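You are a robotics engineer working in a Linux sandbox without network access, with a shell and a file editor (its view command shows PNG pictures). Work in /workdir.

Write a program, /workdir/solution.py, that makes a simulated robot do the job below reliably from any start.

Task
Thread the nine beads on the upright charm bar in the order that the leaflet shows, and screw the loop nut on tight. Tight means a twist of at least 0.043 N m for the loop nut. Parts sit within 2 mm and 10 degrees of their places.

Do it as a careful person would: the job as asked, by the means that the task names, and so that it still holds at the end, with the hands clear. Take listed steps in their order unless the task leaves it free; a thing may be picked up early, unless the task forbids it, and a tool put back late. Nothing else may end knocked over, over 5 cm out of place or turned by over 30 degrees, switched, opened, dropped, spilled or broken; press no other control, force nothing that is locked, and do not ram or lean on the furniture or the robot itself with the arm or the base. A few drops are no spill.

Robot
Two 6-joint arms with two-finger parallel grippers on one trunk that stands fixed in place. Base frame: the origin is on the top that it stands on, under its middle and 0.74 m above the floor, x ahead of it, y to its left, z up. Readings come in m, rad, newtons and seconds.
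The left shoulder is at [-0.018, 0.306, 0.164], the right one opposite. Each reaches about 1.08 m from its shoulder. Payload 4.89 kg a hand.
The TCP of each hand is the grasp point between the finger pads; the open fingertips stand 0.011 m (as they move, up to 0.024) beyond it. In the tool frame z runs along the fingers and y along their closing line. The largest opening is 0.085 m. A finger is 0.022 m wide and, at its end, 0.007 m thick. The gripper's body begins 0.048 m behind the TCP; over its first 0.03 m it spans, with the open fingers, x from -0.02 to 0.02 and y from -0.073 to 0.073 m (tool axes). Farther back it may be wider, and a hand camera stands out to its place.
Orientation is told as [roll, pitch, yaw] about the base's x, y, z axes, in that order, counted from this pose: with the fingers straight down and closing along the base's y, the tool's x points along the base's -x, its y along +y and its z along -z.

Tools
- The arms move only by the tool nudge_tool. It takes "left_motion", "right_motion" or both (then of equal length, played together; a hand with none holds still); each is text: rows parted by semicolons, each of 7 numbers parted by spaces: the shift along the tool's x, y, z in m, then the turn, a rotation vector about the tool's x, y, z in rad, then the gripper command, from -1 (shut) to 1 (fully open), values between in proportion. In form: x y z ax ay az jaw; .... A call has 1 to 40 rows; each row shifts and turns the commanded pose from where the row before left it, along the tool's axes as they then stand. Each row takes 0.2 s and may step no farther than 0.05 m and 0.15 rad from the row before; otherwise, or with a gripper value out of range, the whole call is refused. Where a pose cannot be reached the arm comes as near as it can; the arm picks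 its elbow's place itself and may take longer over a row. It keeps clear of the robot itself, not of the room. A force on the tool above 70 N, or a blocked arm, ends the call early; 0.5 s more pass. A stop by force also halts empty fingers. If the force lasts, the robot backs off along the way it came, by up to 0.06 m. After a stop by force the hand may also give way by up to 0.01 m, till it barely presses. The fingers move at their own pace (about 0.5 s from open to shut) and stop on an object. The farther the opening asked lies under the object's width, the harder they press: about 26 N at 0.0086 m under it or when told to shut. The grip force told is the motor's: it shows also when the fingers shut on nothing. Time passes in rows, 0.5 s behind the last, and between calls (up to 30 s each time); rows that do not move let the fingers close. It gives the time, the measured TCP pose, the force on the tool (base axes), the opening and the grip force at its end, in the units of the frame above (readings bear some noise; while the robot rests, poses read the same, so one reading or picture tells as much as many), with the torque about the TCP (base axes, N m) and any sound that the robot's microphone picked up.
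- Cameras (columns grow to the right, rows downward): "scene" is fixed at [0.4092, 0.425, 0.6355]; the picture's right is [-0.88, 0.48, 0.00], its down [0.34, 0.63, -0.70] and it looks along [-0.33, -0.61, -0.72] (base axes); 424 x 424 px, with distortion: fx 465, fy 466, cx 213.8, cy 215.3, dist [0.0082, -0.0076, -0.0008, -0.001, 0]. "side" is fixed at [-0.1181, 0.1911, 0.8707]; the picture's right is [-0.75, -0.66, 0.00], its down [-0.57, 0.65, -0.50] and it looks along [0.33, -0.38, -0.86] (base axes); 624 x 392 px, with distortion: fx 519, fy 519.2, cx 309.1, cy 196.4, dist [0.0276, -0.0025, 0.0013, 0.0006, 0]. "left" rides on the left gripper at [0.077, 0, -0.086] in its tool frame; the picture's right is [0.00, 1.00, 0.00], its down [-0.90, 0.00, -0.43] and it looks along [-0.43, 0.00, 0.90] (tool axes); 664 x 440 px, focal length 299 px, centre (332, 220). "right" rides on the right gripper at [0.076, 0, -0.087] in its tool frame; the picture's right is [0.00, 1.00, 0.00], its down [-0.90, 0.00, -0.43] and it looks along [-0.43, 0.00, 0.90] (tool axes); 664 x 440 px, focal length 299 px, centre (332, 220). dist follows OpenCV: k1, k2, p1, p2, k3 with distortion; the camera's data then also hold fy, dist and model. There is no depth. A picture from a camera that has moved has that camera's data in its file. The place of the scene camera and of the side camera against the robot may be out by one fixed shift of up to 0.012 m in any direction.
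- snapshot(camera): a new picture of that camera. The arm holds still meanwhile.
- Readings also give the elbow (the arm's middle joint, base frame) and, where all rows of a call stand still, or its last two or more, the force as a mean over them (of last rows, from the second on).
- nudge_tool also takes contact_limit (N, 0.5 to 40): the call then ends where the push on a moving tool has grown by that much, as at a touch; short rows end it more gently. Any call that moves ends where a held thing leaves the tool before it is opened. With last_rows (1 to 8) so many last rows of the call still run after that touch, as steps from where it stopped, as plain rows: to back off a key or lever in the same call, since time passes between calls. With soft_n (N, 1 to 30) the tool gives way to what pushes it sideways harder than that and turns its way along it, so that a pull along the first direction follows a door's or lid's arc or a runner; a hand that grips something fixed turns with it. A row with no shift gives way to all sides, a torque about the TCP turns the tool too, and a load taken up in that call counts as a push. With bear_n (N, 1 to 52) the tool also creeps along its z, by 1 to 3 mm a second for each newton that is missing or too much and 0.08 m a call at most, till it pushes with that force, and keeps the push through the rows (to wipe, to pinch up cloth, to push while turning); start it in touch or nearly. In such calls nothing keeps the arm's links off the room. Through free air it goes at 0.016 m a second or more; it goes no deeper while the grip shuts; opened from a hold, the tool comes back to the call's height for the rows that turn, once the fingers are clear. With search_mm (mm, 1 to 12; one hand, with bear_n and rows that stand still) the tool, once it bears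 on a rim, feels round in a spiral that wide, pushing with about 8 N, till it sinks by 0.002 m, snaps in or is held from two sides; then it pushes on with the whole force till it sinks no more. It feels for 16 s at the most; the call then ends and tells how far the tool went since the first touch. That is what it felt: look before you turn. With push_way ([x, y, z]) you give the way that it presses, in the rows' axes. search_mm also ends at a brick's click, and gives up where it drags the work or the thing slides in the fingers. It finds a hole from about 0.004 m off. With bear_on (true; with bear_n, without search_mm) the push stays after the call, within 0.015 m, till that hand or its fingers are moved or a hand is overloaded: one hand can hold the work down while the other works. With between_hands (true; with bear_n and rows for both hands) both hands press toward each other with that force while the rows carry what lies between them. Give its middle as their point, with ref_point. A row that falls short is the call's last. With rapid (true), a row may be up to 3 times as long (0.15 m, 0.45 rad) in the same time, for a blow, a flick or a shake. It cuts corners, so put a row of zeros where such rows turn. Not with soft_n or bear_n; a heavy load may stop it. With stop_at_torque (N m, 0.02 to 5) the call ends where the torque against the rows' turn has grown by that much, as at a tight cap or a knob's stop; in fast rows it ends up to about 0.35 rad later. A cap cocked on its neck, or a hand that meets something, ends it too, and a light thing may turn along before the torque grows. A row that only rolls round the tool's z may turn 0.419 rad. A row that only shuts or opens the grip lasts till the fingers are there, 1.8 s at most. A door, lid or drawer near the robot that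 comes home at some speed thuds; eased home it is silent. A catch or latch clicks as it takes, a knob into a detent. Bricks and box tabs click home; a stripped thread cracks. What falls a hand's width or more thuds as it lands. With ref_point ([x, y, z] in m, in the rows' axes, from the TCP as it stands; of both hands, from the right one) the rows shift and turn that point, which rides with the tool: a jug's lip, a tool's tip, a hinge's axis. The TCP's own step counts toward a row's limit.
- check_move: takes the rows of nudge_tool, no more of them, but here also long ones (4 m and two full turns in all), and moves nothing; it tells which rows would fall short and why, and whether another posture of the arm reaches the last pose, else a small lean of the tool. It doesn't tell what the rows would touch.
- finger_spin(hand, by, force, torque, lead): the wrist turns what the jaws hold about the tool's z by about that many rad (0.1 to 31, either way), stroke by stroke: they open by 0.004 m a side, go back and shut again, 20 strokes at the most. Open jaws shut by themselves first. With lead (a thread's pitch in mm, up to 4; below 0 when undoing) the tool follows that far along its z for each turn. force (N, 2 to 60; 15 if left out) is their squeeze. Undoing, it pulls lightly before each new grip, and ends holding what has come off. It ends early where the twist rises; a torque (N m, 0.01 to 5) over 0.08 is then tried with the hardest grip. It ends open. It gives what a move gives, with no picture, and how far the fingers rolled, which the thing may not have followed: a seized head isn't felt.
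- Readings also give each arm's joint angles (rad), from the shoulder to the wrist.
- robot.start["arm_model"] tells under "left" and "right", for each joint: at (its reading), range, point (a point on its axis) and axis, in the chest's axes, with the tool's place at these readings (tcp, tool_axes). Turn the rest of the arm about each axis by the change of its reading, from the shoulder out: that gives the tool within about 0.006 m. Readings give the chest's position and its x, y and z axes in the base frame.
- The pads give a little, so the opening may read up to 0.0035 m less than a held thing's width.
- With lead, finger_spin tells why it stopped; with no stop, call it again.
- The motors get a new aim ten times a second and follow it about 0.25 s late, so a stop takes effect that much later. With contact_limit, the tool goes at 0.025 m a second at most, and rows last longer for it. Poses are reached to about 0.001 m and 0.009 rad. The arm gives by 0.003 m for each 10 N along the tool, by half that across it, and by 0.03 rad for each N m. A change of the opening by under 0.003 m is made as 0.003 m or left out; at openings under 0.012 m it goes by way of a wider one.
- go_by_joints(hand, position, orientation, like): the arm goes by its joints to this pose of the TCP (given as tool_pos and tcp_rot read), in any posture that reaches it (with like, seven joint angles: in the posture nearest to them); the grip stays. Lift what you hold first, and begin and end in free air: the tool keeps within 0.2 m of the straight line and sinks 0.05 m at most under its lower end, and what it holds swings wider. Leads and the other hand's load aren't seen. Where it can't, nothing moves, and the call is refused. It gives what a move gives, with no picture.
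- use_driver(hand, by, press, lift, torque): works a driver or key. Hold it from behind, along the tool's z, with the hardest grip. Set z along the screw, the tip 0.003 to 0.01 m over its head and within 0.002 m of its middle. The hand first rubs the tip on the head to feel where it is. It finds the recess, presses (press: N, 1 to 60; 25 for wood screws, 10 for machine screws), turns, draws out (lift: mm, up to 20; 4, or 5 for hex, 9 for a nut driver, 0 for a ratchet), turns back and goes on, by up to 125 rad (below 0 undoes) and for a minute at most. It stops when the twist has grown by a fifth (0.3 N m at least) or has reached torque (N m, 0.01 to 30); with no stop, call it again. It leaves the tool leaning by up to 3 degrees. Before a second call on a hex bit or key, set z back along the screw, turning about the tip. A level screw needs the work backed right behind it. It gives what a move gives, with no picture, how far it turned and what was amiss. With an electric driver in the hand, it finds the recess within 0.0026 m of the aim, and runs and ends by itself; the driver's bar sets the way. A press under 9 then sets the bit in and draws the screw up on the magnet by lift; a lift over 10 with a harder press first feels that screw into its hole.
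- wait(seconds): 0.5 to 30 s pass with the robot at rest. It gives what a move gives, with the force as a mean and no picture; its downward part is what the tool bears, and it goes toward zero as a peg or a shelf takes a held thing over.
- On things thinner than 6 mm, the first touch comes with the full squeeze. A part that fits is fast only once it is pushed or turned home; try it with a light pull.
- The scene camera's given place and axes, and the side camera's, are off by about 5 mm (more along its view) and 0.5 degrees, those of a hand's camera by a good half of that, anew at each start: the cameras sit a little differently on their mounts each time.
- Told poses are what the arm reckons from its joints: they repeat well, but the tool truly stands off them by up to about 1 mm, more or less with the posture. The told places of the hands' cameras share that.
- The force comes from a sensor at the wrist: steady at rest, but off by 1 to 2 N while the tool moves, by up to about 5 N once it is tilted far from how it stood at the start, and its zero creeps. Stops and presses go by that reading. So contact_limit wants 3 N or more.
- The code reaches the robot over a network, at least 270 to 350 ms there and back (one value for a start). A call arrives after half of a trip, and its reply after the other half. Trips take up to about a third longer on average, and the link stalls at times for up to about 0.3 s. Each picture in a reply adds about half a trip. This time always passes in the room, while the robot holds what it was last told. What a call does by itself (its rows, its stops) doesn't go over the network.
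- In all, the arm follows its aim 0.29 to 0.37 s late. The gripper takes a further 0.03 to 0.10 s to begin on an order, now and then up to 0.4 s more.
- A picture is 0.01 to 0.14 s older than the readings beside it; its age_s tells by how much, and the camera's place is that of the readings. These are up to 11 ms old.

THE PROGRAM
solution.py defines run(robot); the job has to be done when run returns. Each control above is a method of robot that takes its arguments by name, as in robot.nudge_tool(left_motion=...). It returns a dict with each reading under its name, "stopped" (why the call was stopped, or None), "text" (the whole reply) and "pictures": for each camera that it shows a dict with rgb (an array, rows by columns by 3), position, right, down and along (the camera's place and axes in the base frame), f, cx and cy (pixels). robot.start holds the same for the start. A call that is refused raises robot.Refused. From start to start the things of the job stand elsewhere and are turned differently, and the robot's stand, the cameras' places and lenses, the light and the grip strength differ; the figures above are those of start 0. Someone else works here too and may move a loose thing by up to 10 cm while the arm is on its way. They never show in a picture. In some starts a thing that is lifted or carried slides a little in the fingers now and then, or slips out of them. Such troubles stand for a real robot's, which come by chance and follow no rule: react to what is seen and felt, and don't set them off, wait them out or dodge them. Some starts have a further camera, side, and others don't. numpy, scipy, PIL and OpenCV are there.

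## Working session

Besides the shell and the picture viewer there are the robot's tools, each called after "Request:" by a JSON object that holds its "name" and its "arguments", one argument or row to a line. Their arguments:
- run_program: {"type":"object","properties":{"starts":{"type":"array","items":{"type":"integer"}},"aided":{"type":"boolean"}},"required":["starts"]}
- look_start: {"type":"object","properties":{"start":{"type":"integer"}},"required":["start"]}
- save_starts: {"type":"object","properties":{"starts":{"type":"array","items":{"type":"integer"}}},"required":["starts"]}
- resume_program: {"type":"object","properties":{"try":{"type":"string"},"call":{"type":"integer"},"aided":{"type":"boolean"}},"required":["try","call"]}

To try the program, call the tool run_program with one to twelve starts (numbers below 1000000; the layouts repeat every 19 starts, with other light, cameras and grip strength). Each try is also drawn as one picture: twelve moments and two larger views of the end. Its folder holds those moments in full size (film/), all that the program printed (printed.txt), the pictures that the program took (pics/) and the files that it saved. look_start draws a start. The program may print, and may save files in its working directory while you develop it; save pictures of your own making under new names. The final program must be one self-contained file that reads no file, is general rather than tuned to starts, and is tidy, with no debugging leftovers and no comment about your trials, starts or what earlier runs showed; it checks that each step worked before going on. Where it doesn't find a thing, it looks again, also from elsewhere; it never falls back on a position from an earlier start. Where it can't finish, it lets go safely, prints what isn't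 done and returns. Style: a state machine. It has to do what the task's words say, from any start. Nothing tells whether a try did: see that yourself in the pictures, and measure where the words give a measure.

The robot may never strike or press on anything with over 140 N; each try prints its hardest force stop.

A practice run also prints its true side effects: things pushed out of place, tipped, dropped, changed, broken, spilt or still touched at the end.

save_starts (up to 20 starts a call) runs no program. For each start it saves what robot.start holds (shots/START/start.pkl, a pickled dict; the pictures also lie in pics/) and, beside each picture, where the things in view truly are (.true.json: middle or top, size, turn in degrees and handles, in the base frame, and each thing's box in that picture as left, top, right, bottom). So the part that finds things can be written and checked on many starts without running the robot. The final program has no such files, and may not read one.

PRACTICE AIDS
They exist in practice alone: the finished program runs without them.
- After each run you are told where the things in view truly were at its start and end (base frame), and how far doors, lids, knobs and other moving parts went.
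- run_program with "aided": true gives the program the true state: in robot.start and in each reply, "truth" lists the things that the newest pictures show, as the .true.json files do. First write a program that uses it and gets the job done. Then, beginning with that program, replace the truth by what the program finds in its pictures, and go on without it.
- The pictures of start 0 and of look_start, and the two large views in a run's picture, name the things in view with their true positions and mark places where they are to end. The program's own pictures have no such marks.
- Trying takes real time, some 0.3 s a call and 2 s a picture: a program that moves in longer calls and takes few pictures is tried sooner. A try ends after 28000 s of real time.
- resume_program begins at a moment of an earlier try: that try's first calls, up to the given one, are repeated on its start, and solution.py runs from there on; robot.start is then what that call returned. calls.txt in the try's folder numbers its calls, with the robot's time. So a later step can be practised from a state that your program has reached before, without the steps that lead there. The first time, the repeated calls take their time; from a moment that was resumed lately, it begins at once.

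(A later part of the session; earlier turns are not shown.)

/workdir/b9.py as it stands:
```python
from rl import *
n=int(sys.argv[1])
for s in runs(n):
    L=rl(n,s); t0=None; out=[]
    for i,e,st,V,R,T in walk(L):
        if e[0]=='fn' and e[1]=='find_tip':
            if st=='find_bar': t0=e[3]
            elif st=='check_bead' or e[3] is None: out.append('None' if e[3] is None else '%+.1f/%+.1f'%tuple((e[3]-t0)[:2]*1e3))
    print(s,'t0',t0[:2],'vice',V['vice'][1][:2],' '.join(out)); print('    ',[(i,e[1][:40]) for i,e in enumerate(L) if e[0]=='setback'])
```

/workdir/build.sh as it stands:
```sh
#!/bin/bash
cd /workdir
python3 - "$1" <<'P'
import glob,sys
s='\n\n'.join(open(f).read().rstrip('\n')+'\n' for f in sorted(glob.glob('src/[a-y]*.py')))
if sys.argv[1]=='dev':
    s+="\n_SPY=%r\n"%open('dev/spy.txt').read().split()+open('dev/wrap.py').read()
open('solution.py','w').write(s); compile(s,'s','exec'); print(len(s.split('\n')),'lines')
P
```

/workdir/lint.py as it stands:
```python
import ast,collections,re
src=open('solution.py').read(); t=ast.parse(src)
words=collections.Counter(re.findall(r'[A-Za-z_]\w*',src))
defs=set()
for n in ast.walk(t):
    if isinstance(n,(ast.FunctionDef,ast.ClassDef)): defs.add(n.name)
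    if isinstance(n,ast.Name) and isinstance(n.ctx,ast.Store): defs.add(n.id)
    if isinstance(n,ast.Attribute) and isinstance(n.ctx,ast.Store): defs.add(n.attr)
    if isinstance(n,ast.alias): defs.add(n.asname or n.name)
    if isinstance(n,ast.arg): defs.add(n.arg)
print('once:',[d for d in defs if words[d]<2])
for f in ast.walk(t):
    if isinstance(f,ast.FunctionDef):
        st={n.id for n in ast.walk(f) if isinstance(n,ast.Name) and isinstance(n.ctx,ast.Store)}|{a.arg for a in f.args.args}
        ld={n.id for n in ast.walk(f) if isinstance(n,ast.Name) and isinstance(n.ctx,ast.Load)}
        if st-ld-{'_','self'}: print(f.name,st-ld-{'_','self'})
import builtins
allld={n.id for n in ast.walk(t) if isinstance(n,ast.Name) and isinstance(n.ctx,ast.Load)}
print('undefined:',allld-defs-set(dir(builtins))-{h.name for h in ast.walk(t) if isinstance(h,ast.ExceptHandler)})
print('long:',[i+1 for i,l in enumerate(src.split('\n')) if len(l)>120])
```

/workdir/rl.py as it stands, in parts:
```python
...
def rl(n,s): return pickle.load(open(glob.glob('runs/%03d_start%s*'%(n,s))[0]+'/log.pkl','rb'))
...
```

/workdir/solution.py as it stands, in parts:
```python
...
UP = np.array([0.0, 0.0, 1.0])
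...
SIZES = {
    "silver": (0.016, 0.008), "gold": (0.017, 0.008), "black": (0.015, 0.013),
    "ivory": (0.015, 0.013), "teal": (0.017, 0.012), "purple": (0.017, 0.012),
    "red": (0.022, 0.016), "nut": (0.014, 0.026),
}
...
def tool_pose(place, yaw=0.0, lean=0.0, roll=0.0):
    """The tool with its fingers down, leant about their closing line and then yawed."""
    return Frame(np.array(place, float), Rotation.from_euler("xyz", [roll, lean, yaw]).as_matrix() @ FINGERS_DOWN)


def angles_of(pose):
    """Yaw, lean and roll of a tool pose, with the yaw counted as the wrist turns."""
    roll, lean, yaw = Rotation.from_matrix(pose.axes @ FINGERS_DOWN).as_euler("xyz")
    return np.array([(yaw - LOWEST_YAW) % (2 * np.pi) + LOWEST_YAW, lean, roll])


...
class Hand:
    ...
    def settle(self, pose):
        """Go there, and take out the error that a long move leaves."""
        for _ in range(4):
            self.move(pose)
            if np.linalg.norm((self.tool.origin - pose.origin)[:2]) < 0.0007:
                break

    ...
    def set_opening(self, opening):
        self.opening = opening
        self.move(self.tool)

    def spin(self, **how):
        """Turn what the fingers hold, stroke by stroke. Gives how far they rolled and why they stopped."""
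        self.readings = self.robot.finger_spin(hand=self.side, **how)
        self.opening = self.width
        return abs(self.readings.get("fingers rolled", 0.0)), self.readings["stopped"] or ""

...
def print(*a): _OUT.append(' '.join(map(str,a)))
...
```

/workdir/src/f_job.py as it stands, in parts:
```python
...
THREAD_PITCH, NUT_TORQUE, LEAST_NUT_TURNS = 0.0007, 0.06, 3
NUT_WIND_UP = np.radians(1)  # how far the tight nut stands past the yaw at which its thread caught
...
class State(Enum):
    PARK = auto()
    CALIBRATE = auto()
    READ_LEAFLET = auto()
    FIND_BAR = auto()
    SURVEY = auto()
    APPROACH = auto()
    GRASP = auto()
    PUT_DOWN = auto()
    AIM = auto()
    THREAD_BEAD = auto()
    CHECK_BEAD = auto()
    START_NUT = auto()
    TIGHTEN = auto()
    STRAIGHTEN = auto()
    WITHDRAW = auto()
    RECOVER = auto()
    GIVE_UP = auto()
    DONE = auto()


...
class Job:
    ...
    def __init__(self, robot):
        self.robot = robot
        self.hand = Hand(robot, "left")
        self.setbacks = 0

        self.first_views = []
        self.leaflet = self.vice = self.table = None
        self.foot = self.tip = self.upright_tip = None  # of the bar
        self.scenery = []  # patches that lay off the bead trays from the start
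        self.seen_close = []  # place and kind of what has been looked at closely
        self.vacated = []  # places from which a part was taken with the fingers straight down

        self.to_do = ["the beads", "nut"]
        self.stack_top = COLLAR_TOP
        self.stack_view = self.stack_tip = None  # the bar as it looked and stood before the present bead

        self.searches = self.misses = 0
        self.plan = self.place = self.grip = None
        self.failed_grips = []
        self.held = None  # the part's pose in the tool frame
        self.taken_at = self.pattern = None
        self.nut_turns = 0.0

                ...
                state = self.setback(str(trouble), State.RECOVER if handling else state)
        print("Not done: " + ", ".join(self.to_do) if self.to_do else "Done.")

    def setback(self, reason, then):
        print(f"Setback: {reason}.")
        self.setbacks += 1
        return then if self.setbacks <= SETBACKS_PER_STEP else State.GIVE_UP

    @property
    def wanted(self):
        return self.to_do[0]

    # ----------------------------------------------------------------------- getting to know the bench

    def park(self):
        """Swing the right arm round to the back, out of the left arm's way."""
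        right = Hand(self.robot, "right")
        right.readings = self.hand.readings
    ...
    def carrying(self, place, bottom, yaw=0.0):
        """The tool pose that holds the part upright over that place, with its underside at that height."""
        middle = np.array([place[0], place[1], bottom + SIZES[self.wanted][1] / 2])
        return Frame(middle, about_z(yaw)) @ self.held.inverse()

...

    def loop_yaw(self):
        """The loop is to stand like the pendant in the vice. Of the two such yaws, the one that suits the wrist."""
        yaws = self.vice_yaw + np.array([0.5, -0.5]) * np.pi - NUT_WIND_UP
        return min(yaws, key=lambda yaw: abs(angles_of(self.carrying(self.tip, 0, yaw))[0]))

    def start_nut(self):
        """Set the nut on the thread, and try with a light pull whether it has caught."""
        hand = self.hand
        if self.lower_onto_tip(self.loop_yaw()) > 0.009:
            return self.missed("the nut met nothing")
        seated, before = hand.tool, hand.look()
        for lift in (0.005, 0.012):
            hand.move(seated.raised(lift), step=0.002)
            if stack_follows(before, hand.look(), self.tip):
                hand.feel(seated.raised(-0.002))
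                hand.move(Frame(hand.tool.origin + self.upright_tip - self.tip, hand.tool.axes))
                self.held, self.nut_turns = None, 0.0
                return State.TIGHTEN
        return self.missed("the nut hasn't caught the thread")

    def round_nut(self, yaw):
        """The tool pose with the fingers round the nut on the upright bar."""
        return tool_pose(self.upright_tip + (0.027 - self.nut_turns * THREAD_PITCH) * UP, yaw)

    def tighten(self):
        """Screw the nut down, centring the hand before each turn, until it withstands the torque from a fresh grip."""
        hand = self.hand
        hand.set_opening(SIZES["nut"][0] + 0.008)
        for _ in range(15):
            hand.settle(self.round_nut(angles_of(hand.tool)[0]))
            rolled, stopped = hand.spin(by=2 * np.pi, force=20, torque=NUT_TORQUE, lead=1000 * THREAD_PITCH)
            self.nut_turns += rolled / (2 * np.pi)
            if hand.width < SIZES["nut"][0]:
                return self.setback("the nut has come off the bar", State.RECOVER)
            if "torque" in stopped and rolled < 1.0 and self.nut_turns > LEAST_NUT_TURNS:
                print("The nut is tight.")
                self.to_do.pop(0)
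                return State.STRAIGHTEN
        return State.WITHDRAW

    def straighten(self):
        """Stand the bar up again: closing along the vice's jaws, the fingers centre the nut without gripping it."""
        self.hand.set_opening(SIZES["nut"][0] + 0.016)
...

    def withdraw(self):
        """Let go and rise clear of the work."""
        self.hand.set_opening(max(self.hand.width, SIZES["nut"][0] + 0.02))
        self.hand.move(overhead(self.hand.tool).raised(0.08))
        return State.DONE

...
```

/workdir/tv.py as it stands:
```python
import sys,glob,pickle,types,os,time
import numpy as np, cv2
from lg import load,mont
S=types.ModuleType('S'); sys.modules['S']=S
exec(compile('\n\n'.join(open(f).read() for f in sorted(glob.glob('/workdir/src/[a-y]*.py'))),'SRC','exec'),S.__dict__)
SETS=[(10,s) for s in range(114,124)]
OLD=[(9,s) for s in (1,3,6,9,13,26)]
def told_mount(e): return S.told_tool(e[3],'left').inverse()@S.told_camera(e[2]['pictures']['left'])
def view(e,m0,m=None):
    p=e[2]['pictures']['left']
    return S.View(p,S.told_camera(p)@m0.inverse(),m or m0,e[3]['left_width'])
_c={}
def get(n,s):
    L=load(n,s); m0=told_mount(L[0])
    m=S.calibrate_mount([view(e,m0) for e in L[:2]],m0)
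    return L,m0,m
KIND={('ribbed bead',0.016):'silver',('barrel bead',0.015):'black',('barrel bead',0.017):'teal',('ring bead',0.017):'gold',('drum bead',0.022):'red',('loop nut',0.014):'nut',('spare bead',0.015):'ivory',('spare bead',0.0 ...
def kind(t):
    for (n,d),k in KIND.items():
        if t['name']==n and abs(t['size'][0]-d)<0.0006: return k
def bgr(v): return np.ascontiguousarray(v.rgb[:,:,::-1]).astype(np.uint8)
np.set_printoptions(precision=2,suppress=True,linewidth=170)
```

Request:
{"name": "run_program", "arguments": {
  "starts": [602,608,606,545,544,600],
  "aided": true
}}

```text
start 602: the program ran to its end; ended at 635 s after 270 calls; force stops 0; side effects: none; picture: runs/028_start602/film.png
truly, at the start (base frame, m): ribbed bead middle [0.198, 0.027, 0.008], turned -95.0 degrees; barrel bead middle [0.218, -0.329, 0.011], turned -101.0 degrees; ring bead middle [0.244, -0.026, 0.008], turned -95.0 degrees; barrel bead middle [0.276, -0.292, 0.01], turned -101.0 degrees; drum bead middle [0.148, 0.031, 0.012], turned -95.0 degrees; barrel bead middle [0.144, -0.017, 0.01], turned -95.0 degrees; ring bead middle [0.267, -0.339, 0.008], turned -101.0 degrees; barrel bead middle [0.325, -0.301, 0.011], turned -101.0 degrees; ribbed bead middle [0.316, -0.348, 0.008], turned -101.0 degrees; loop nut middle [0.227, -0.282, 0.017], turned -76.0 degrees; charm bar middle [0.31, -0.142, 0.094], turned -90.0 degrees; charm leaflet middle [0.562, -0.246, 0.133], turned -101.0 degrees; square stone middle [0.375, 0.135, 0.01], turned -117.0 degrees; drop stone middle [0.326, 0.136, 0.01], turned -66.0 degrees; spare stone middle [0.378, 0.186, 0.01], turned -70.0 degrees; spare bead middle [0.248, 0.022, 0.011], turned -95.0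 degrees
truly, at the end (base frame, m): ribbed bead middle [0.31, -0.142, 0.075], turned -93.0 degrees; barrel bead middle [0.309, -0.142, 0.154], turned -173.0 degrees; ring bead middle [0.309, -0.141, 0.096], turned -98.0 degrees; barrel bead middle [0.31, -0.142, 0.133], turned -99.0 degrees; drum bead middle [0.31, -0.141, 0.119], turned -94.0 degrees; barrel bead middle [0.309, -0.142, 0.106], turned -96.0 degrees; ring bead middle [0.309, -0.142, 0.143], turned -116.0 degrees; barrel bead middle [0.31, -0.141, 0.085], turned -81.0 degrees; ribbed bead middle [0.309, -0.142, 0.164], turned -83.0 degrees; loop nut middle [0.31, -0.142, 0.183], turned -90.0 degrees; charm bar middle [0.31, -0.141, 0.094], turned -89.0 degrees; spare bead middle [0.194, -0.021, 0.01], turned -95.0 degrees; spare bead middle [0.248, 0.022, 0.011], turned -95.0 degrees; charm leaflet middle [0.562, -0.246, 0.133], turned -101.0 degrees; bead tray middle [0.271, -0.315, 0.005], turned -101.0 degrees; bead tray middle [0.196, 0.003, 0.005], turned -95.0 degrees
['Done.'] 3 setbacks

start 608: the program ran to its end; ended at 644 s after 281 calls; force stops 0; side effects: none; picture: runs/028_start608/film.png
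truly, at the start (base frame, m): ribbed bead middle [0.235, 0.038, 0.008], turned -92.0 degrees; barrel bead middle [0.122, -0.305, 0.011], turned -89.0 degrees; ring bead middle [0.283, -0.012, 0.008], turned -92.0 degrees; barrel bead middle [0.171, -0.256, 0.01], turned -89.0 degrees; drum bead middle [0.185, 0.04, 0.012], turned -92.0 degrees; barrel bead middle [0.183, -0.008, 0.01], turned -92.0 degrees; ring bead middle [0.172, -0.304, 0.008], turned -89.0 degrees; barrel bead middle [0.221, -0.255, 0.011], turned -89.0 degrees; ribbed bead middle [0.222, -0.303, 0.008], turned -89.0 degrees; loop nut middle [0.121, -0.257, 0.017], turned -64.0 degrees; charm leaflet middle [0.488, -0.127, 0.133], turned -91.0 degrees; charm bar middle [0.26, -0.142, 0.094], turned -90.0 degrees; spare bead middle [0.285, 0.036, 0.011], turned -92.0 degrees; square stone middle [0.325, 0.135, 0.01], turned -117.0 degrees; spare bead middle [0.233, -0.01, 0.01], turned -92.0 degrees; bead tray middle [0.234, 0.014, 0.005], turned -92.0 degrees
truly, at the end (base frame, m): ribbed bead middle [0.26, -0.142, 0.075], turned -92.0 degrees; barrel bead middle [0.26, -0.143, 0.154], turned 20.0 degrees; ring bead middle [0.26, -0.142, 0.096], turned -92.0 degrees; barrel bead middle [0.26, -0.143, 0.133], turned -131.0 degrees; drum bead middle [0.26, -0.143, 0.119], turned -75.0 degrees; barrel bead middle [0.26, -0.142, 0.106], turned -91.0 degrees; ring bead middle [0.259, -0.143, 0.143], turned -71.0 degrees; barrel bead middle [0.26, -0.142, 0.085], turned -41.0 degrees; ribbed bead middle [0.26, -0.144, 0.164], turned -70.0 degrees; loop nut middle [0.26, -0.144, 0.183], turned -87.0 degrees; charm bar middle [0.26, -0.142, 0.094], turned -88.0 degrees; charm leaflet middle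 [0.488, -0.127, 0.133], turned -91.0 degrees; spare bead middle [0.233, -0.01, 0.01], turned -92.0 degrees; bead tray middle [0.234, 0.014, 0.005], turned -92.0 degrees; spare bead middle [0.285, 0.036, 0.011], turned -92.0 degrees; bead tray middle [0.172, -0.281, 0.005], turned -89.0 degrees
['Done.'] 2 setbacks

start 606: the program ran to its end; ended at 602 s after 264 calls; force stops 0; side effects: none; picture: runs/028_start606/film.png
truly, at the start (base frame, m): ribbed bead middle [0.231, 0.115, 0.008], turned -73.0 degrees; barrel bead middle [0.206, -0.242, 0.011], turned -68.0 degrees; ring bead middle [0.293, 0.084, 0.008], turned -73.0 degrees; barrel bead middle [0.234, -0.178, 0.01], turned -68.0 degrees; drum bead middle [0.183, 0.1, 0.012], turned -73.0 degrees; barrel bead middle [0.197, 0.055, 0.01], turned -73.0 degrees; ring bead middle [0.252, -0.223, 0.008], turned -68.0 degrees; barrel bead middle [0.28, -0.159, 0.011], turned -68.0 degrees; ribbed bead middle [0.298, -0.204, 0.008], turned -68.0 degrees; loop nut middle [0.187, -0.197, 0.017], turned -43.0 degrees; charm leaflet middle [0.521, -0.108, 0.133], turned -98.0 degrees; collar leaflet middle [0.509, 0.445, 0.133], turned -90.0 degrees; square stone middle [0.325, 0.235, 0.01], turned -117.0 degrees; spare stone middle [0.328, 0.286, 0.01], turned -70.0 degrees; spare bead middle [0.278, 0.13, 0.011], turned -73.0 degrees; drop stone middle [0.276, 0.236, 0.01], turned -66.0 degrees
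truly, at the end (base frame, m): ribbed bead middle [0.26, -0.041, 0.075], turned -53.0 degrees; barrel bead middle [0.26, -0.043, 0.154], turned -18.0 degrees; ring bead middle [0.26, -0.043, 0.143], turned -67.0 degrees; barrel bead middle [0.26, -0.042, 0.106], turned -53.0 degrees; drum bead middle [0.26, -0.042, 0.119], turned 6.0 degrees; barrel bead middle [0.26, -0.042, 0.133], turned -67.0 degrees; ring bead middle [0.26, -0.042, 0.096], turned -142.0 degrees; barrel bead middle [0.26, -0.041, 0.085], turned -32.0 degrees; ribbed bead middle [0.26, -0.043, 0.164], turned -34.0 degrees; loop nut middle [0.26, -0.044, 0.183], turned -84.0 degrees; charm bar middle [0.26, -0.042, 0.094], turned -89.0 degrees; spare bead middle [0.245, 0.069, 0.01], turned -73.0 degrees; bead tray middle [0.238, 0.092, 0.005], turned -73.0 degrees; spare bead middle [0.279, 0.13, 0.011], turned -73.0 degrees; bead tray middle [0.243, -0.201, 0.005], turned -68.0 degrees; charm leaflet middle [0.521, -0.108, 0.133], turned -98.0 degrees
['Done.'] 2 setbacks

start 545: the program ran to its end; ended at 596 s after 256 calls; force stops 0; side effects: none; picture: runs/028_start545/film.png
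truly, at the start (base frame, m): ribbed bead middle [0.198, 0.027, 0.008], turned -95.0 degrees; barrel bead middle [0.218, -0.329, 0.011], turned -101.0 degrees; ring bead middle [0.244, -0.026, 0.008], turned -95.0 degrees; barrel bead middle [0.276, -0.292, 0.01], turned -101.0 degrees; drum bead middle [0.148, 0.031, 0.012], turned -95.0 degrees; barrel bead middle [0.144, -0.017, 0.01], turned -95.0 degrees; ring bead middle [0.267, -0.339, 0.008], turned -101.0 degrees; barrel bead middle [0.325, -0.301, 0.011], turned -101.0 degrees; ribbed bead middle [0.316, -0.348, 0.008], turned -101.0 degrees; loop nut middle [0.227, -0.282, 0.017], turned -76.0 degrees; charm leaflet middle [0.562, -0.246, 0.133], turned -101.0 degrees; charm bar middle [0.31, -0.142, 0.094], turned -90.0 degrees; square stone middle [0.375, 0.135, 0.01], turned -117.0 degrees; drop stone middle [0.326, 0.136, 0.01], turned -66.0 degrees; spare stone middle [0.378, 0.186, 0.01], turned -70.0 degrees; spare bead middle [0.248, 0.022, 0.011], turned -95.0 degrees
truly, at the end (base frame, m): ribbed bead middle [0.31, -0.142, 0.075], turned -101.0 degrees; barrel bead middle [0.31, -0.143, 0.154], turned -173.0 degrees; ring bead middle [0.31, -0.141, 0.096], turned -95.0 degrees; barrel bead middle [0.31, -0.142, 0.106], turned -84.0 degrees; drum bead middle [0.31, -0.142, 0.119], turned -79.0 degrees; barrel bead middle [0.31, -0.142, 0.133], turned -94.0 degrees; ring bead middle [0.31, -0.142, 0.143], turned -99.0 degrees; barrel bead middle [0.31, -0.141, 0.085], turned -35.0 degrees; ribbed bead middle [0.31, -0.143, 0.164], turned -98.0 degrees; loop nut middle [0.31, -0.143, 0.183], turned -84.0 degrees; charm bar middle [0.31, -0.142, 0.094], turned -89.0 degrees; spare bead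 middle [0.194, -0.021, 0.01], turned -95.0 degrees; spare bead middle [0.248, 0.022, 0.011], turned -95.0 degrees; charm leaflet middle [0.562, -0.246, 0.133], turned -101.0 degrees; bead tray middle [0.272, -0.316, 0.005], turned -101.0 degrees; bead tray middle [0.196, 0.003, 0.005], turned -95.0 degrees
['Done.'] 2 setbacks

start 544: the program ran to its end; ended at 611 s after 263 calls; force stops 0; side effects: none; picture: runs/028_start544/film.png
truly, at the start (base frame, m): ribbed bead middle [0.193, 0.111, 0.008], turned -86.0 degrees; barrel bead middle [0.189, -0.203, 0.011], turned -103.0 degrees; ring bead middle [0.247, 0.067, 0.008], turned -86.0 degrees; barrel bead middle [0.248, -0.168, 0.01], turned -103.0 degrees; drum bead middle [0.143, 0.107, 0.012], turned -86.0 degrees; barrel bead middle [0.147, 0.059, 0.01], turned -86.0 degrees; ring bead middle [0.238, -0.214, 0.008], turned -103.0 degrees; barrel bead middle [0.297, -0.178, 0.011], turned -103.0 degrees; ribbed bead middle [0.286, -0.225, 0.008], turned -103.0 degrees; loop nut middle [0.199, -0.157, 0.017], turned -78.0 degrees; charm leaflet middle [0.522, -0.063, 0.133], turned -79.0 degrees; square stone middle [0.325, 0.235, 0.01], turned -117.0 degrees; charm bar middle [0.26, -0.042, 0.094], turned -90.0 degrees; spare stone middle [0.328, 0.286, 0.01], turned -70.0 degrees; collar leaflet middle [0.509, 0.445, 0.133], turned -90.0 degrees; spare bead middle [0.243, 0.115, 0.011], turned -86.0 degrees
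truly, at the end (base frame, m): ribbed bead middle [0.261, -0.041, 0.075], turned -81.0 degrees; barrel bead middle [0.26, -0.041, 0.154], turned -102.0 degrees; ring bead middle [0.26, -0.041, 0.143], turned -115.0 degrees; barrel bead middle [0.26, -0.041, 0.106], turned -57.0 degrees; drum bead middle [0.26, -0.041, 0.12], turned -11.0 degrees; barrel bead middle [0.26, -0.041, 0.133], turned -85.0 degrees; ring bead middle [0.26, -0.041, 0.096], turned -133.0 degrees; barrel bead middle [0.26, -0.041, 0.085], turned -85.0 degrees; ribbed bead middle [0.261, -0.042, 0.164], turned -85.0 degrees; loop nut middle [0.26, -0.042, 0.183], turned -91.0 degrees; charm bar middle [0.26, -0.041, 0.094], turned -90.0 degrees; spare bead middle [0.197, 0.063, 0.01], turned -86.0 degrees; spare bead middle [0.243, 0.115, 0.011], turned -86.0 degrees; bead tray middle [0.195, 0.087, 0.005], turned -86.0 degrees; bead tray middle [0.243, -0.191, 0.005], turned -103.0 degrees; charm leaflet middle [0.522, -0.063, 0.133], turned -79.0 degrees
['Done.'] 2 setbacks

start 600: the program ran to its end; ended at 601 s after 258 calls; force stops 0; side effects: none; picture: runs/028_start600/film.png
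truly, at the start (base frame, m): ribbed bead middle [0.287, 0.053, 0.008], turned -100.0 degrees; barrel bead middle [0.175, -0.258, 0.011], turned -112.0 degrees; ring bead middle [0.328, -0.003, 0.008], turned -100.0 degrees; barrel bead middle [0.24, -0.232, 0.01], turned -112.0 degrees; drum bead middle [0.238, 0.062, 0.012], turned -100.0 degrees; barrel bead middle [0.229, 0.015, 0.01], turned -100.0 degrees; ring bead middle [0.222, -0.276, 0.008], turned -112.0 degrees; barrel bead middle [0.286, -0.251, 0.011], turned -112.0 degrees; ribbed bead middle [0.268, -0.295, 0.008], turned -112.0 degrees; loop nut middle [0.193, -0.213, 0.017], turned -87.0 degrees; charm leaflet middle [0.533, -0.141, 0.133], turned -82.0 degrees; charm bar middle [0.26, -0.092, 0.094], turned -90.0 degrees; spare bead middle [0.336, 0.045, 0.011], turned -100.0 degrees; spare bead middle [0.278, 0.006, 0.01], turned -100.0 degrees; bead tray middle [0.283, 0.03, 0.005], turned -100.0 degrees; square stone middle [0.325, 0.185, 0.01], turned -117.0 degrees
truly, at the end (base frame, m): ribbed bead middle [0.26, -0.092, 0.075], turned -100.0 degrees; barrel bead middle [0.26, -0.093, 0.154], turned -173.0 degrees; ring bead middle [0.26, -0.092, 0.096], turned -101.0 degrees; barrel bead middle [0.26, -0.092, 0.106], turned -125.0 degrees; drum bead middle [0.26, -0.092, 0.119], turned -85.0 degrees; barrel bead middle [0.26, -0.093, 0.133], turned -85.0 degrees; ring bead middle [0.259, -0.093, 0.143], turned -143.0 degrees; barrel bead middle [0.26, -0.091, 0.085], turned -87.0 degrees; ribbed bead middle [0.26, -0.094, 0.164], turned -101.0 degrees; loop nut middle [0.26, -0.095, 0.183], turned -88.0 degrees; charm bar middle [0.26, -0.092, 0.094], turned -89.0 degrees; spare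 bead middle [0.278, 0.006, 0.01], turned -100.0 degrees; bead tray middle [0.283, 0.03, 0.005], turned -100.0 degrees; spare bead middle [0.336, 0.045, 0.011], turned -100.0 degrees; bead tray middle [0.231, -0.254, 0.005], turned -112.0 degrees; charm leaflet middle [0.533, -0.141, 0.133], turned -82.0 degrees
['Done.'] 3 setbacks
```

```bash
cd /workdir; cp final_v5.py solution.py; python3 b9.py 28; for s in 600 608 606; do n=$(python3 -c "
from rl import *
print(len(rl(28,$s)))"); python3 rl.py 28 $s $((n-14)) $n nut | cut -c1-170; echo; done
```

```text
544 t0 [ 0.2589 -0.0427] vice [ 0.2613 -0.0387] +0.1/+0.1 -0.1/-0.0 -0.2/+0.1 +0.2/+0.2 +0.5/-0.1 +0.2/-0.0 +0.3/+0.0 +0.2/-0.3 +0.6/-0.3
     [(44, 'that is ivory, not silver'), (55, 'that is nut, not silver')]
545 t0 [ 0.3102 -0.1429] vice [ 0.309  -0.1391] -0.1/+0.2 +0.1/+0.6 +0.2/+0.6 +0.1/+0.1 -0.2/+0.2 -0.0/+0.3 +0.5/-0.2 +0.3/-0.3 +0.6/-0.5
     [(308, 'that is ivory, not silver'), (319, 'that is nut, not silver')]
600 t0 [ 0.2597 -0.0931] vice [ 0.2603 -0.0899] +0.1/-0.2 +0.2/-0.2 +0.6/-0.4 +0.7/-0.5 +0.7/-2.0 +1.0/-2.2 +0.6/-2.2 +0.6/-2.5 +1.0/-2.8
     [(38, 'that is ivory, not silver'), (49, 'that is nut, not silver'), (91, "the black part isn't where it was seen")]
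602 t0 [ 0.3092 -0.1431] vice [ 0.3083 -0.1399] -0.4/-0.2 -0.4/-0.7 -0.3/-0.9 -0.5/-0.6 +0.4/-1.0 -0.1/-1.4 +0.7/-1.6 +0.4/-2.3 +0.9/-2.6
     [(178, "the red part isn't where it was seen"), (325, 'that is ivory, not silver'), (336, 'that is nut, not silver')]
606 t0 [ 0.2595 -0.0439] vice [ 0.2584 -0.0408] -0.0/-0.2 +0.1/-0.2 -0.4/-0.6 -0.3/-1.2 +0.3/-1.2 +0.5/-1.7 +0.7/-1.9 +0.2/-2.7 +1.1/-2.8
     [(38, 'that is ivory, not silver'), (328, 'that is nut, not silver')]
608 t0 [ 0.2581 -0.1436] vice [ 0.2591 -0.1399] -0.1/-0.3 +0.7/-0.2 +0.1/-0.6 -0.0/-0.3 +0.2/-0.2 +0.0/-0.9 +0.3/-0.9 +0.8/-1.9 +0.9/-2.2
     [(327, 'that is ivory, not silver'), (340, 'that is nut, not silver')]
404   #247 nudge_  [ 0.2607 -0.0915  0.1995] [0.0, -0.004, 3.089] 0.022 [0.6, -0.5, -1.2] 
405   #248 nudge_  [ 0.2592 -0.0914  0.1985] [0.0, 0.005, 3.089] 0.022 [0.4, -0.6, -0.5] 
406   #249 finger  [ 0.2603 -0.0909  0.1976] [-0.005, 0.004, 3.093] 0.022 [0.5, 0.5, -0.3] 
407   #250 nudge_  [ 0.2601 -0.0917  0.1984] [0.003, 0.002, 3.093] 0.022 [0.7, 0.1, -0.2] 
408   #251 finger  [ 0.2605 -0.092   0.1966] [-0.003, -0.005, -2.174] 0.022 [0.8, -0.1, -1.0] the twist at the wrist rose to the torque asked for
409   #252 nudge_  [ 0.2596 -0.0919  0.1976] [-0.002, -0.005, -2.174] 0.022 [0.8, 0.5, -0.5] 
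410   #253 finger  [ 0.26   -0.0919  0.1975] [0.002, -0.002, -2.311] 0.022 [-0.4, -0.5, -0.9] the twist at the wrist rose to the torque asked for
411 == straighten 590.6  place [ 0.1944 -0.2132] grip [0. 0. 0.]
412   #254 nudge_  [ 0.26   -0.0919  0.1975] [0.002, -0.002, -2.311] 0.0299 [-0.3, -0.4, -0.9] 
413   #255 nudge_  [ 0.2597 -0.0918  0.1975] [0.0, -0.002, 0.004] 0.0299 [0.5, 0.5, -1.5] 
414   #256 nudge_  [ 0.2597 -0.0918  0.1974] [0.0, -0.002, 0.002] 0.0148 [0.7, 0.8, -1.5] 
415 == withdraw 597.8  place [ 0.1944 -0.2132] grip [0. 0. 0.]
416   #257 nudge_  [ 0.2597 -0.0918  0.1973] [0.0, -0.002, 0.002] 0.0338 [0.4, 0.7, -1.5] 
417   #258 nudge_  [ 0.2595 -0.0914  0.3054] [0.0, -0.002, 0.002] 0.0338 [0.4, 0.4, -1.2] 

424   #270 nudge_  [ 0.2577 -0.1415  0.1989] [-0.009, 0.0, -0.693] 0.022 [0.0, 0.1, 0.6] 
425   #271 finger  [ 0.2574 -0.1425  0.1982] [-0.005, 0.002, -0.696] 0.022 [0.1, 0.1, 0.8] 
426   #272 nudge_  [ 0.2582 -0.1417  0.1981] [-0.005, 0.002, -0.696] 0.022 [0.2, 0.0, 0.4] 
427   #273 finger  [ 0.2591 -0.1422  0.1979] [-0.007, -0.007, -0.696] 0.022 [-0.1, -0.3, 0.9] the twist at the wrist rose to the torque asked for
428   #274 nudge_  [ 0.258  -0.1416  0.1978] [0.0, 0.002, -0.698] 0.022 [0.0, -0.3, 0.5] 
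429   #275 finger  [ 0.2578 -0.1416  0.1977] [0.0, 0.003, -0.874] 0.022 [0.1, -0.3, 0.4] the twist at the wrist rose to the torque asked for
430 == straighten 634.5  place [ 0.1195 -0.2569] grip [-0.26  0.    0.  ]
431   #276 nudge_  [ 0.2578 -0.1416  0.1977] [0.0, 0.003, -0.874] 0.0299 [0.2, -0.2, 0.5] 
432   #277 nudge_  [ 0.2587 -0.1423  0.1979] [0.002, 0.003, -0.002] 0.0299 [-0.3, 0.2, 0.5] 
433   #278 nudge_  [ 0.2578 -0.1416  0.1975] [-0.003, -0.003, -0.003] 0.0299 [0.1, 0.0, 0.6] 
434   #279 nudge_  [ 0.2578 -0.1416  0.1976] [-0.003, -0.003, -0.003] 0.0147 [0.0, 0.0, 0.9] 
435 == withdraw 640.9  place [ 0.1195 -0.2569] grip [-0.26  0.    0.  ]
436   #280 nudge_  [ 0.2577 -0.1416  0.1975] [-0.003, -0.003, -0.003] 0.0341 [0.1, 0.0, 0.5] 
437   #281 nudge_  [ 0.2576 -0.1413  0.3056] [-0.005, -0.005, -0.003] 0.0341 [0.0, 0.1, -0.3] 

407   #253 finger  [ 0.2595 -0.0431  0.1985] [0.0, -0.005, -0.782] 0.022 [0.2, 0.0, 0.4] 
408   #254 nudge_  [ 0.2595 -0.0431  0.1985] [0.0, -0.005, -0.782] 0.022 [0.2, 0.0, 0.5] 
409   #255 nudge_  [ 0.2605 -0.042   0.1985] [-0.004, 0.007, -0.782] 0.022 [0.2, -0.5, 0.7] 
410   #256 nudge_  [ 0.2596 -0.0422  0.1983] [0.0, -0.007, -0.782] 0.022 [0.3, 0.2, -0.1] 
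411   #257 finger  [ 0.2588 -0.0415  0.1973] [0.002, -0.004, -0.784] 0.022 [0.1, 0.2, 0.2] 
412   #258 nudge_  [ 0.259  -0.0423  0.1983] [0.002, -0.004, -0.784] 0.022 [0.0, 0.4, 0.5] 
413   #259 finger  [ 0.259  -0.0422  0.1983] [0.002, -0.004, -0.962] 0.022 [0.2, 0.5, 0.0] the twist at the wrist rose to the torque asked for
414 == straighten 593.6  place [ 0.187  -0.1973] grip [0. 0. 0.]
415   #260 nudge_  [ 0.259  -0.0422  0.1983] [0.002, -0.004, -0.962] 0.03 [0.1, 0.3, 0.3] 
416   #261 nudge_  [ 0.2599 -0.0427  0.1981] [0.002, 0.002, -0.004] 0.03 [0.1, 0.3, 0.5] 
417   #262 nudge_  [ 0.2597 -0.0431  0.1976] [0.002, 0.002, -0.005] 0.0153 [-0.3, 0.5, 0.1] 
418 == withdraw 598.7  place [ 0.187  -0.1973] grip [0. 0. 0.]
419   #263 nudge_  [ 0.2597 -0.0431  0.1976] [0.002, 0.002, -0.005] 0.034 [0.1, 0.2, -0.2] 
420   #264 nudge_  [ 0.2593 -0.0422  0.3052] [0.0, 0.002, -0.005] 0.034 [-0.1, 0.5, 0.2] 
```

```bash
cd /workdir; python3 - <<'P'
p='src/f_job.py'; s=open(p).read()
def rep(a,b):
    global s
    assert s.count(a)==1,(s.count(a),a)
    s=s.replace(a,b)
rep('''    STRAIGHTEN = auto()
''','')
a=s.index('    def round_nut'); b=s.index('    def withdraw')
s=s[:a]+'''    def tighten(self):
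        """Screw the nut down, centring the hand before each turn, until it withstands the torque from a fresh grip."""
        hand = self.hand
        hand.set_opening(SIZES["nut"][0] + 0.008)
        for _ in range(15):
            centre = self.upright_tip + (0.027 - self.nut_turns * THREAD_PITCH) * UP
            hand.settle(tool_pose(centre, angles_of(hand.tool)[0]))
            rolled, stopped = hand.spin(by=2 * np.pi, force=20, torque=NUT_TORQUE, lead=1000 * THREAD_PITCH)
            self.nut_turns += rolled / (2 * np.pi)
            if hand.width < SIZES["nut"][0]:
                return self.setback("the nut has come off the bar", State.RECOVER)
            if "torque" in stopped and rolled < 1.0 and self.nut_turns > LEAST_NUT_TURNS:
                print("The nut is tight.")
                self.to_do.pop(0)
                break
        return State.WITHDRAW

'''+s[b:]
a=s.index('    @property\n    def vice_yaw'); b=s.index('    def start_nut')
s=s[:a]+'''    def loop_yaw(self):
        """The loop is to stand like the pendant in the vice. Of the two such yaws, the one that suits the wrist."""
        pendant = np.arctan2(self.vice.axes[1, 1], self.vice.axes[0, 1]) - NUT_WIND_UP
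        return min((pendant, pendant - np.pi), key=lambda yaw: abs(angles_of(self.carrying(self.tip, 0, yaw))[0]))

'''+s[b:]
rep('''        self.foot = self.tip = self.upright_tip = None  # of the bar
''','''        self.foot = self.tip = None  # of the bar
        self.upright_tip = None  # where the tip is held while the nut is turned, clear of either end of its play
''')
open(p,'w').write(s)
P
./build.sh final; python3 lint.py; diff final_v5.py solution.py; cp solution.py final_v6.py
```

```text
1132 lines
once: ['calibrate', 'put_down', '__matmul__', 'park', 'recover', 'withdraw', 'approach', 'start_nut', 'thread_bead', 'find_bar', 'read_leaflet', 'check_bead', 'grasp', 'give_up', 'tighten', 'survey']
undefined: set()
long: []
743c743,744
<         self.tip = self.first_tip = None
---
>         self.foot = self.tip = None  # of the bar
>         self.upright_tip = None  # where the tip is held while the nut is turned, clear of either end of its play
756a758
>         self.nut_turns = 0.0
766c768,769
<                 state = self.setback(str(trouble), State.RECOVER if self.stack_view else state)
---
>                 handling = State.SURVEY.value <= state.value <= State.START_NUT.value
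>                 state = self.setback(str(trouble), State.RECOVER if handling else state)
843,844c846,848
<         self.first_tip = self.stack_tip = self.tip
<         self.stack_view, self.setbacks = view, 0
---
>         self.foot = self.vice.to_outer([self.vice.to_inner(self.tip)[0], 0.0, FOOT_HEIGHT])
>         self.upright_tip = np.append((self.foot + self.tip)[:2] / 2, TIP_HEIGHT)
>         self.stack_view, self.stack_tip, self.setbacks = view, self.tip, 0
862,863c866
<         foot = self.vice.to_outer([self.vice.to_inner(self.first_tip)[0], 0.0, FOOT_HEIGHT])
<         return foot + (tip - foot) * (height - FOOT_HEIGHT) / (TIP_HEIGHT - FOOT_HEIGHT)
---
>         return self.foot + (tip - self.foot) * (height - FOOT_HEIGHT) / (TIP_HEIGHT - FOOT_HEIGHT)
1074,1077d1076
<     def righted_tip(self):
<         """Where the hand takes the tip to stand the bar up again: a little past its first place, as the pads give."""
<         return self.first_tip + 0.4 * (self.first_tip - self.tip)
< 
1088c1087,1088
<                 hand.move(Frame(hand.tool.origin + self.righted_tip() - self.tip, hand.tool.axes))
---
>                 hand.move(Frame(hand.tool.origin + self.upright_tip - self.tip, hand.tool.axes))
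>                 self.held, self.nut_turns = None, 0.0
1094c1094
<         hand, self.held, turns = self.hand, None, 0.0
---
>         hand = self.hand
1097c1097,1098
<             hand.settle(tool_pose(self.righted_tip() + (0.027 - turns * THREAD_PITCH) * UP, angles_of(hand.tool)[0]))
---
>             centre = self.upright_tip + (0.027 - self.nut_turns * THREAD_PITCH) * UP
>             hand.settle(tool_pose(centre, angles_of(hand.tool)[0]))
1099c1100
<             turns += rolled / (2 * np.pi)
---
>             self.nut_turns += rolled / (2 * np.pi)
1102c1103
<             if "torque" in stopped and rolled < 1.0 and turns > LEAST_NUT_TURNS:
---
>             if "torque" in stopped and rolled < 1.0 and self.nut_turns > LEAST_NUT_TURNS:
```

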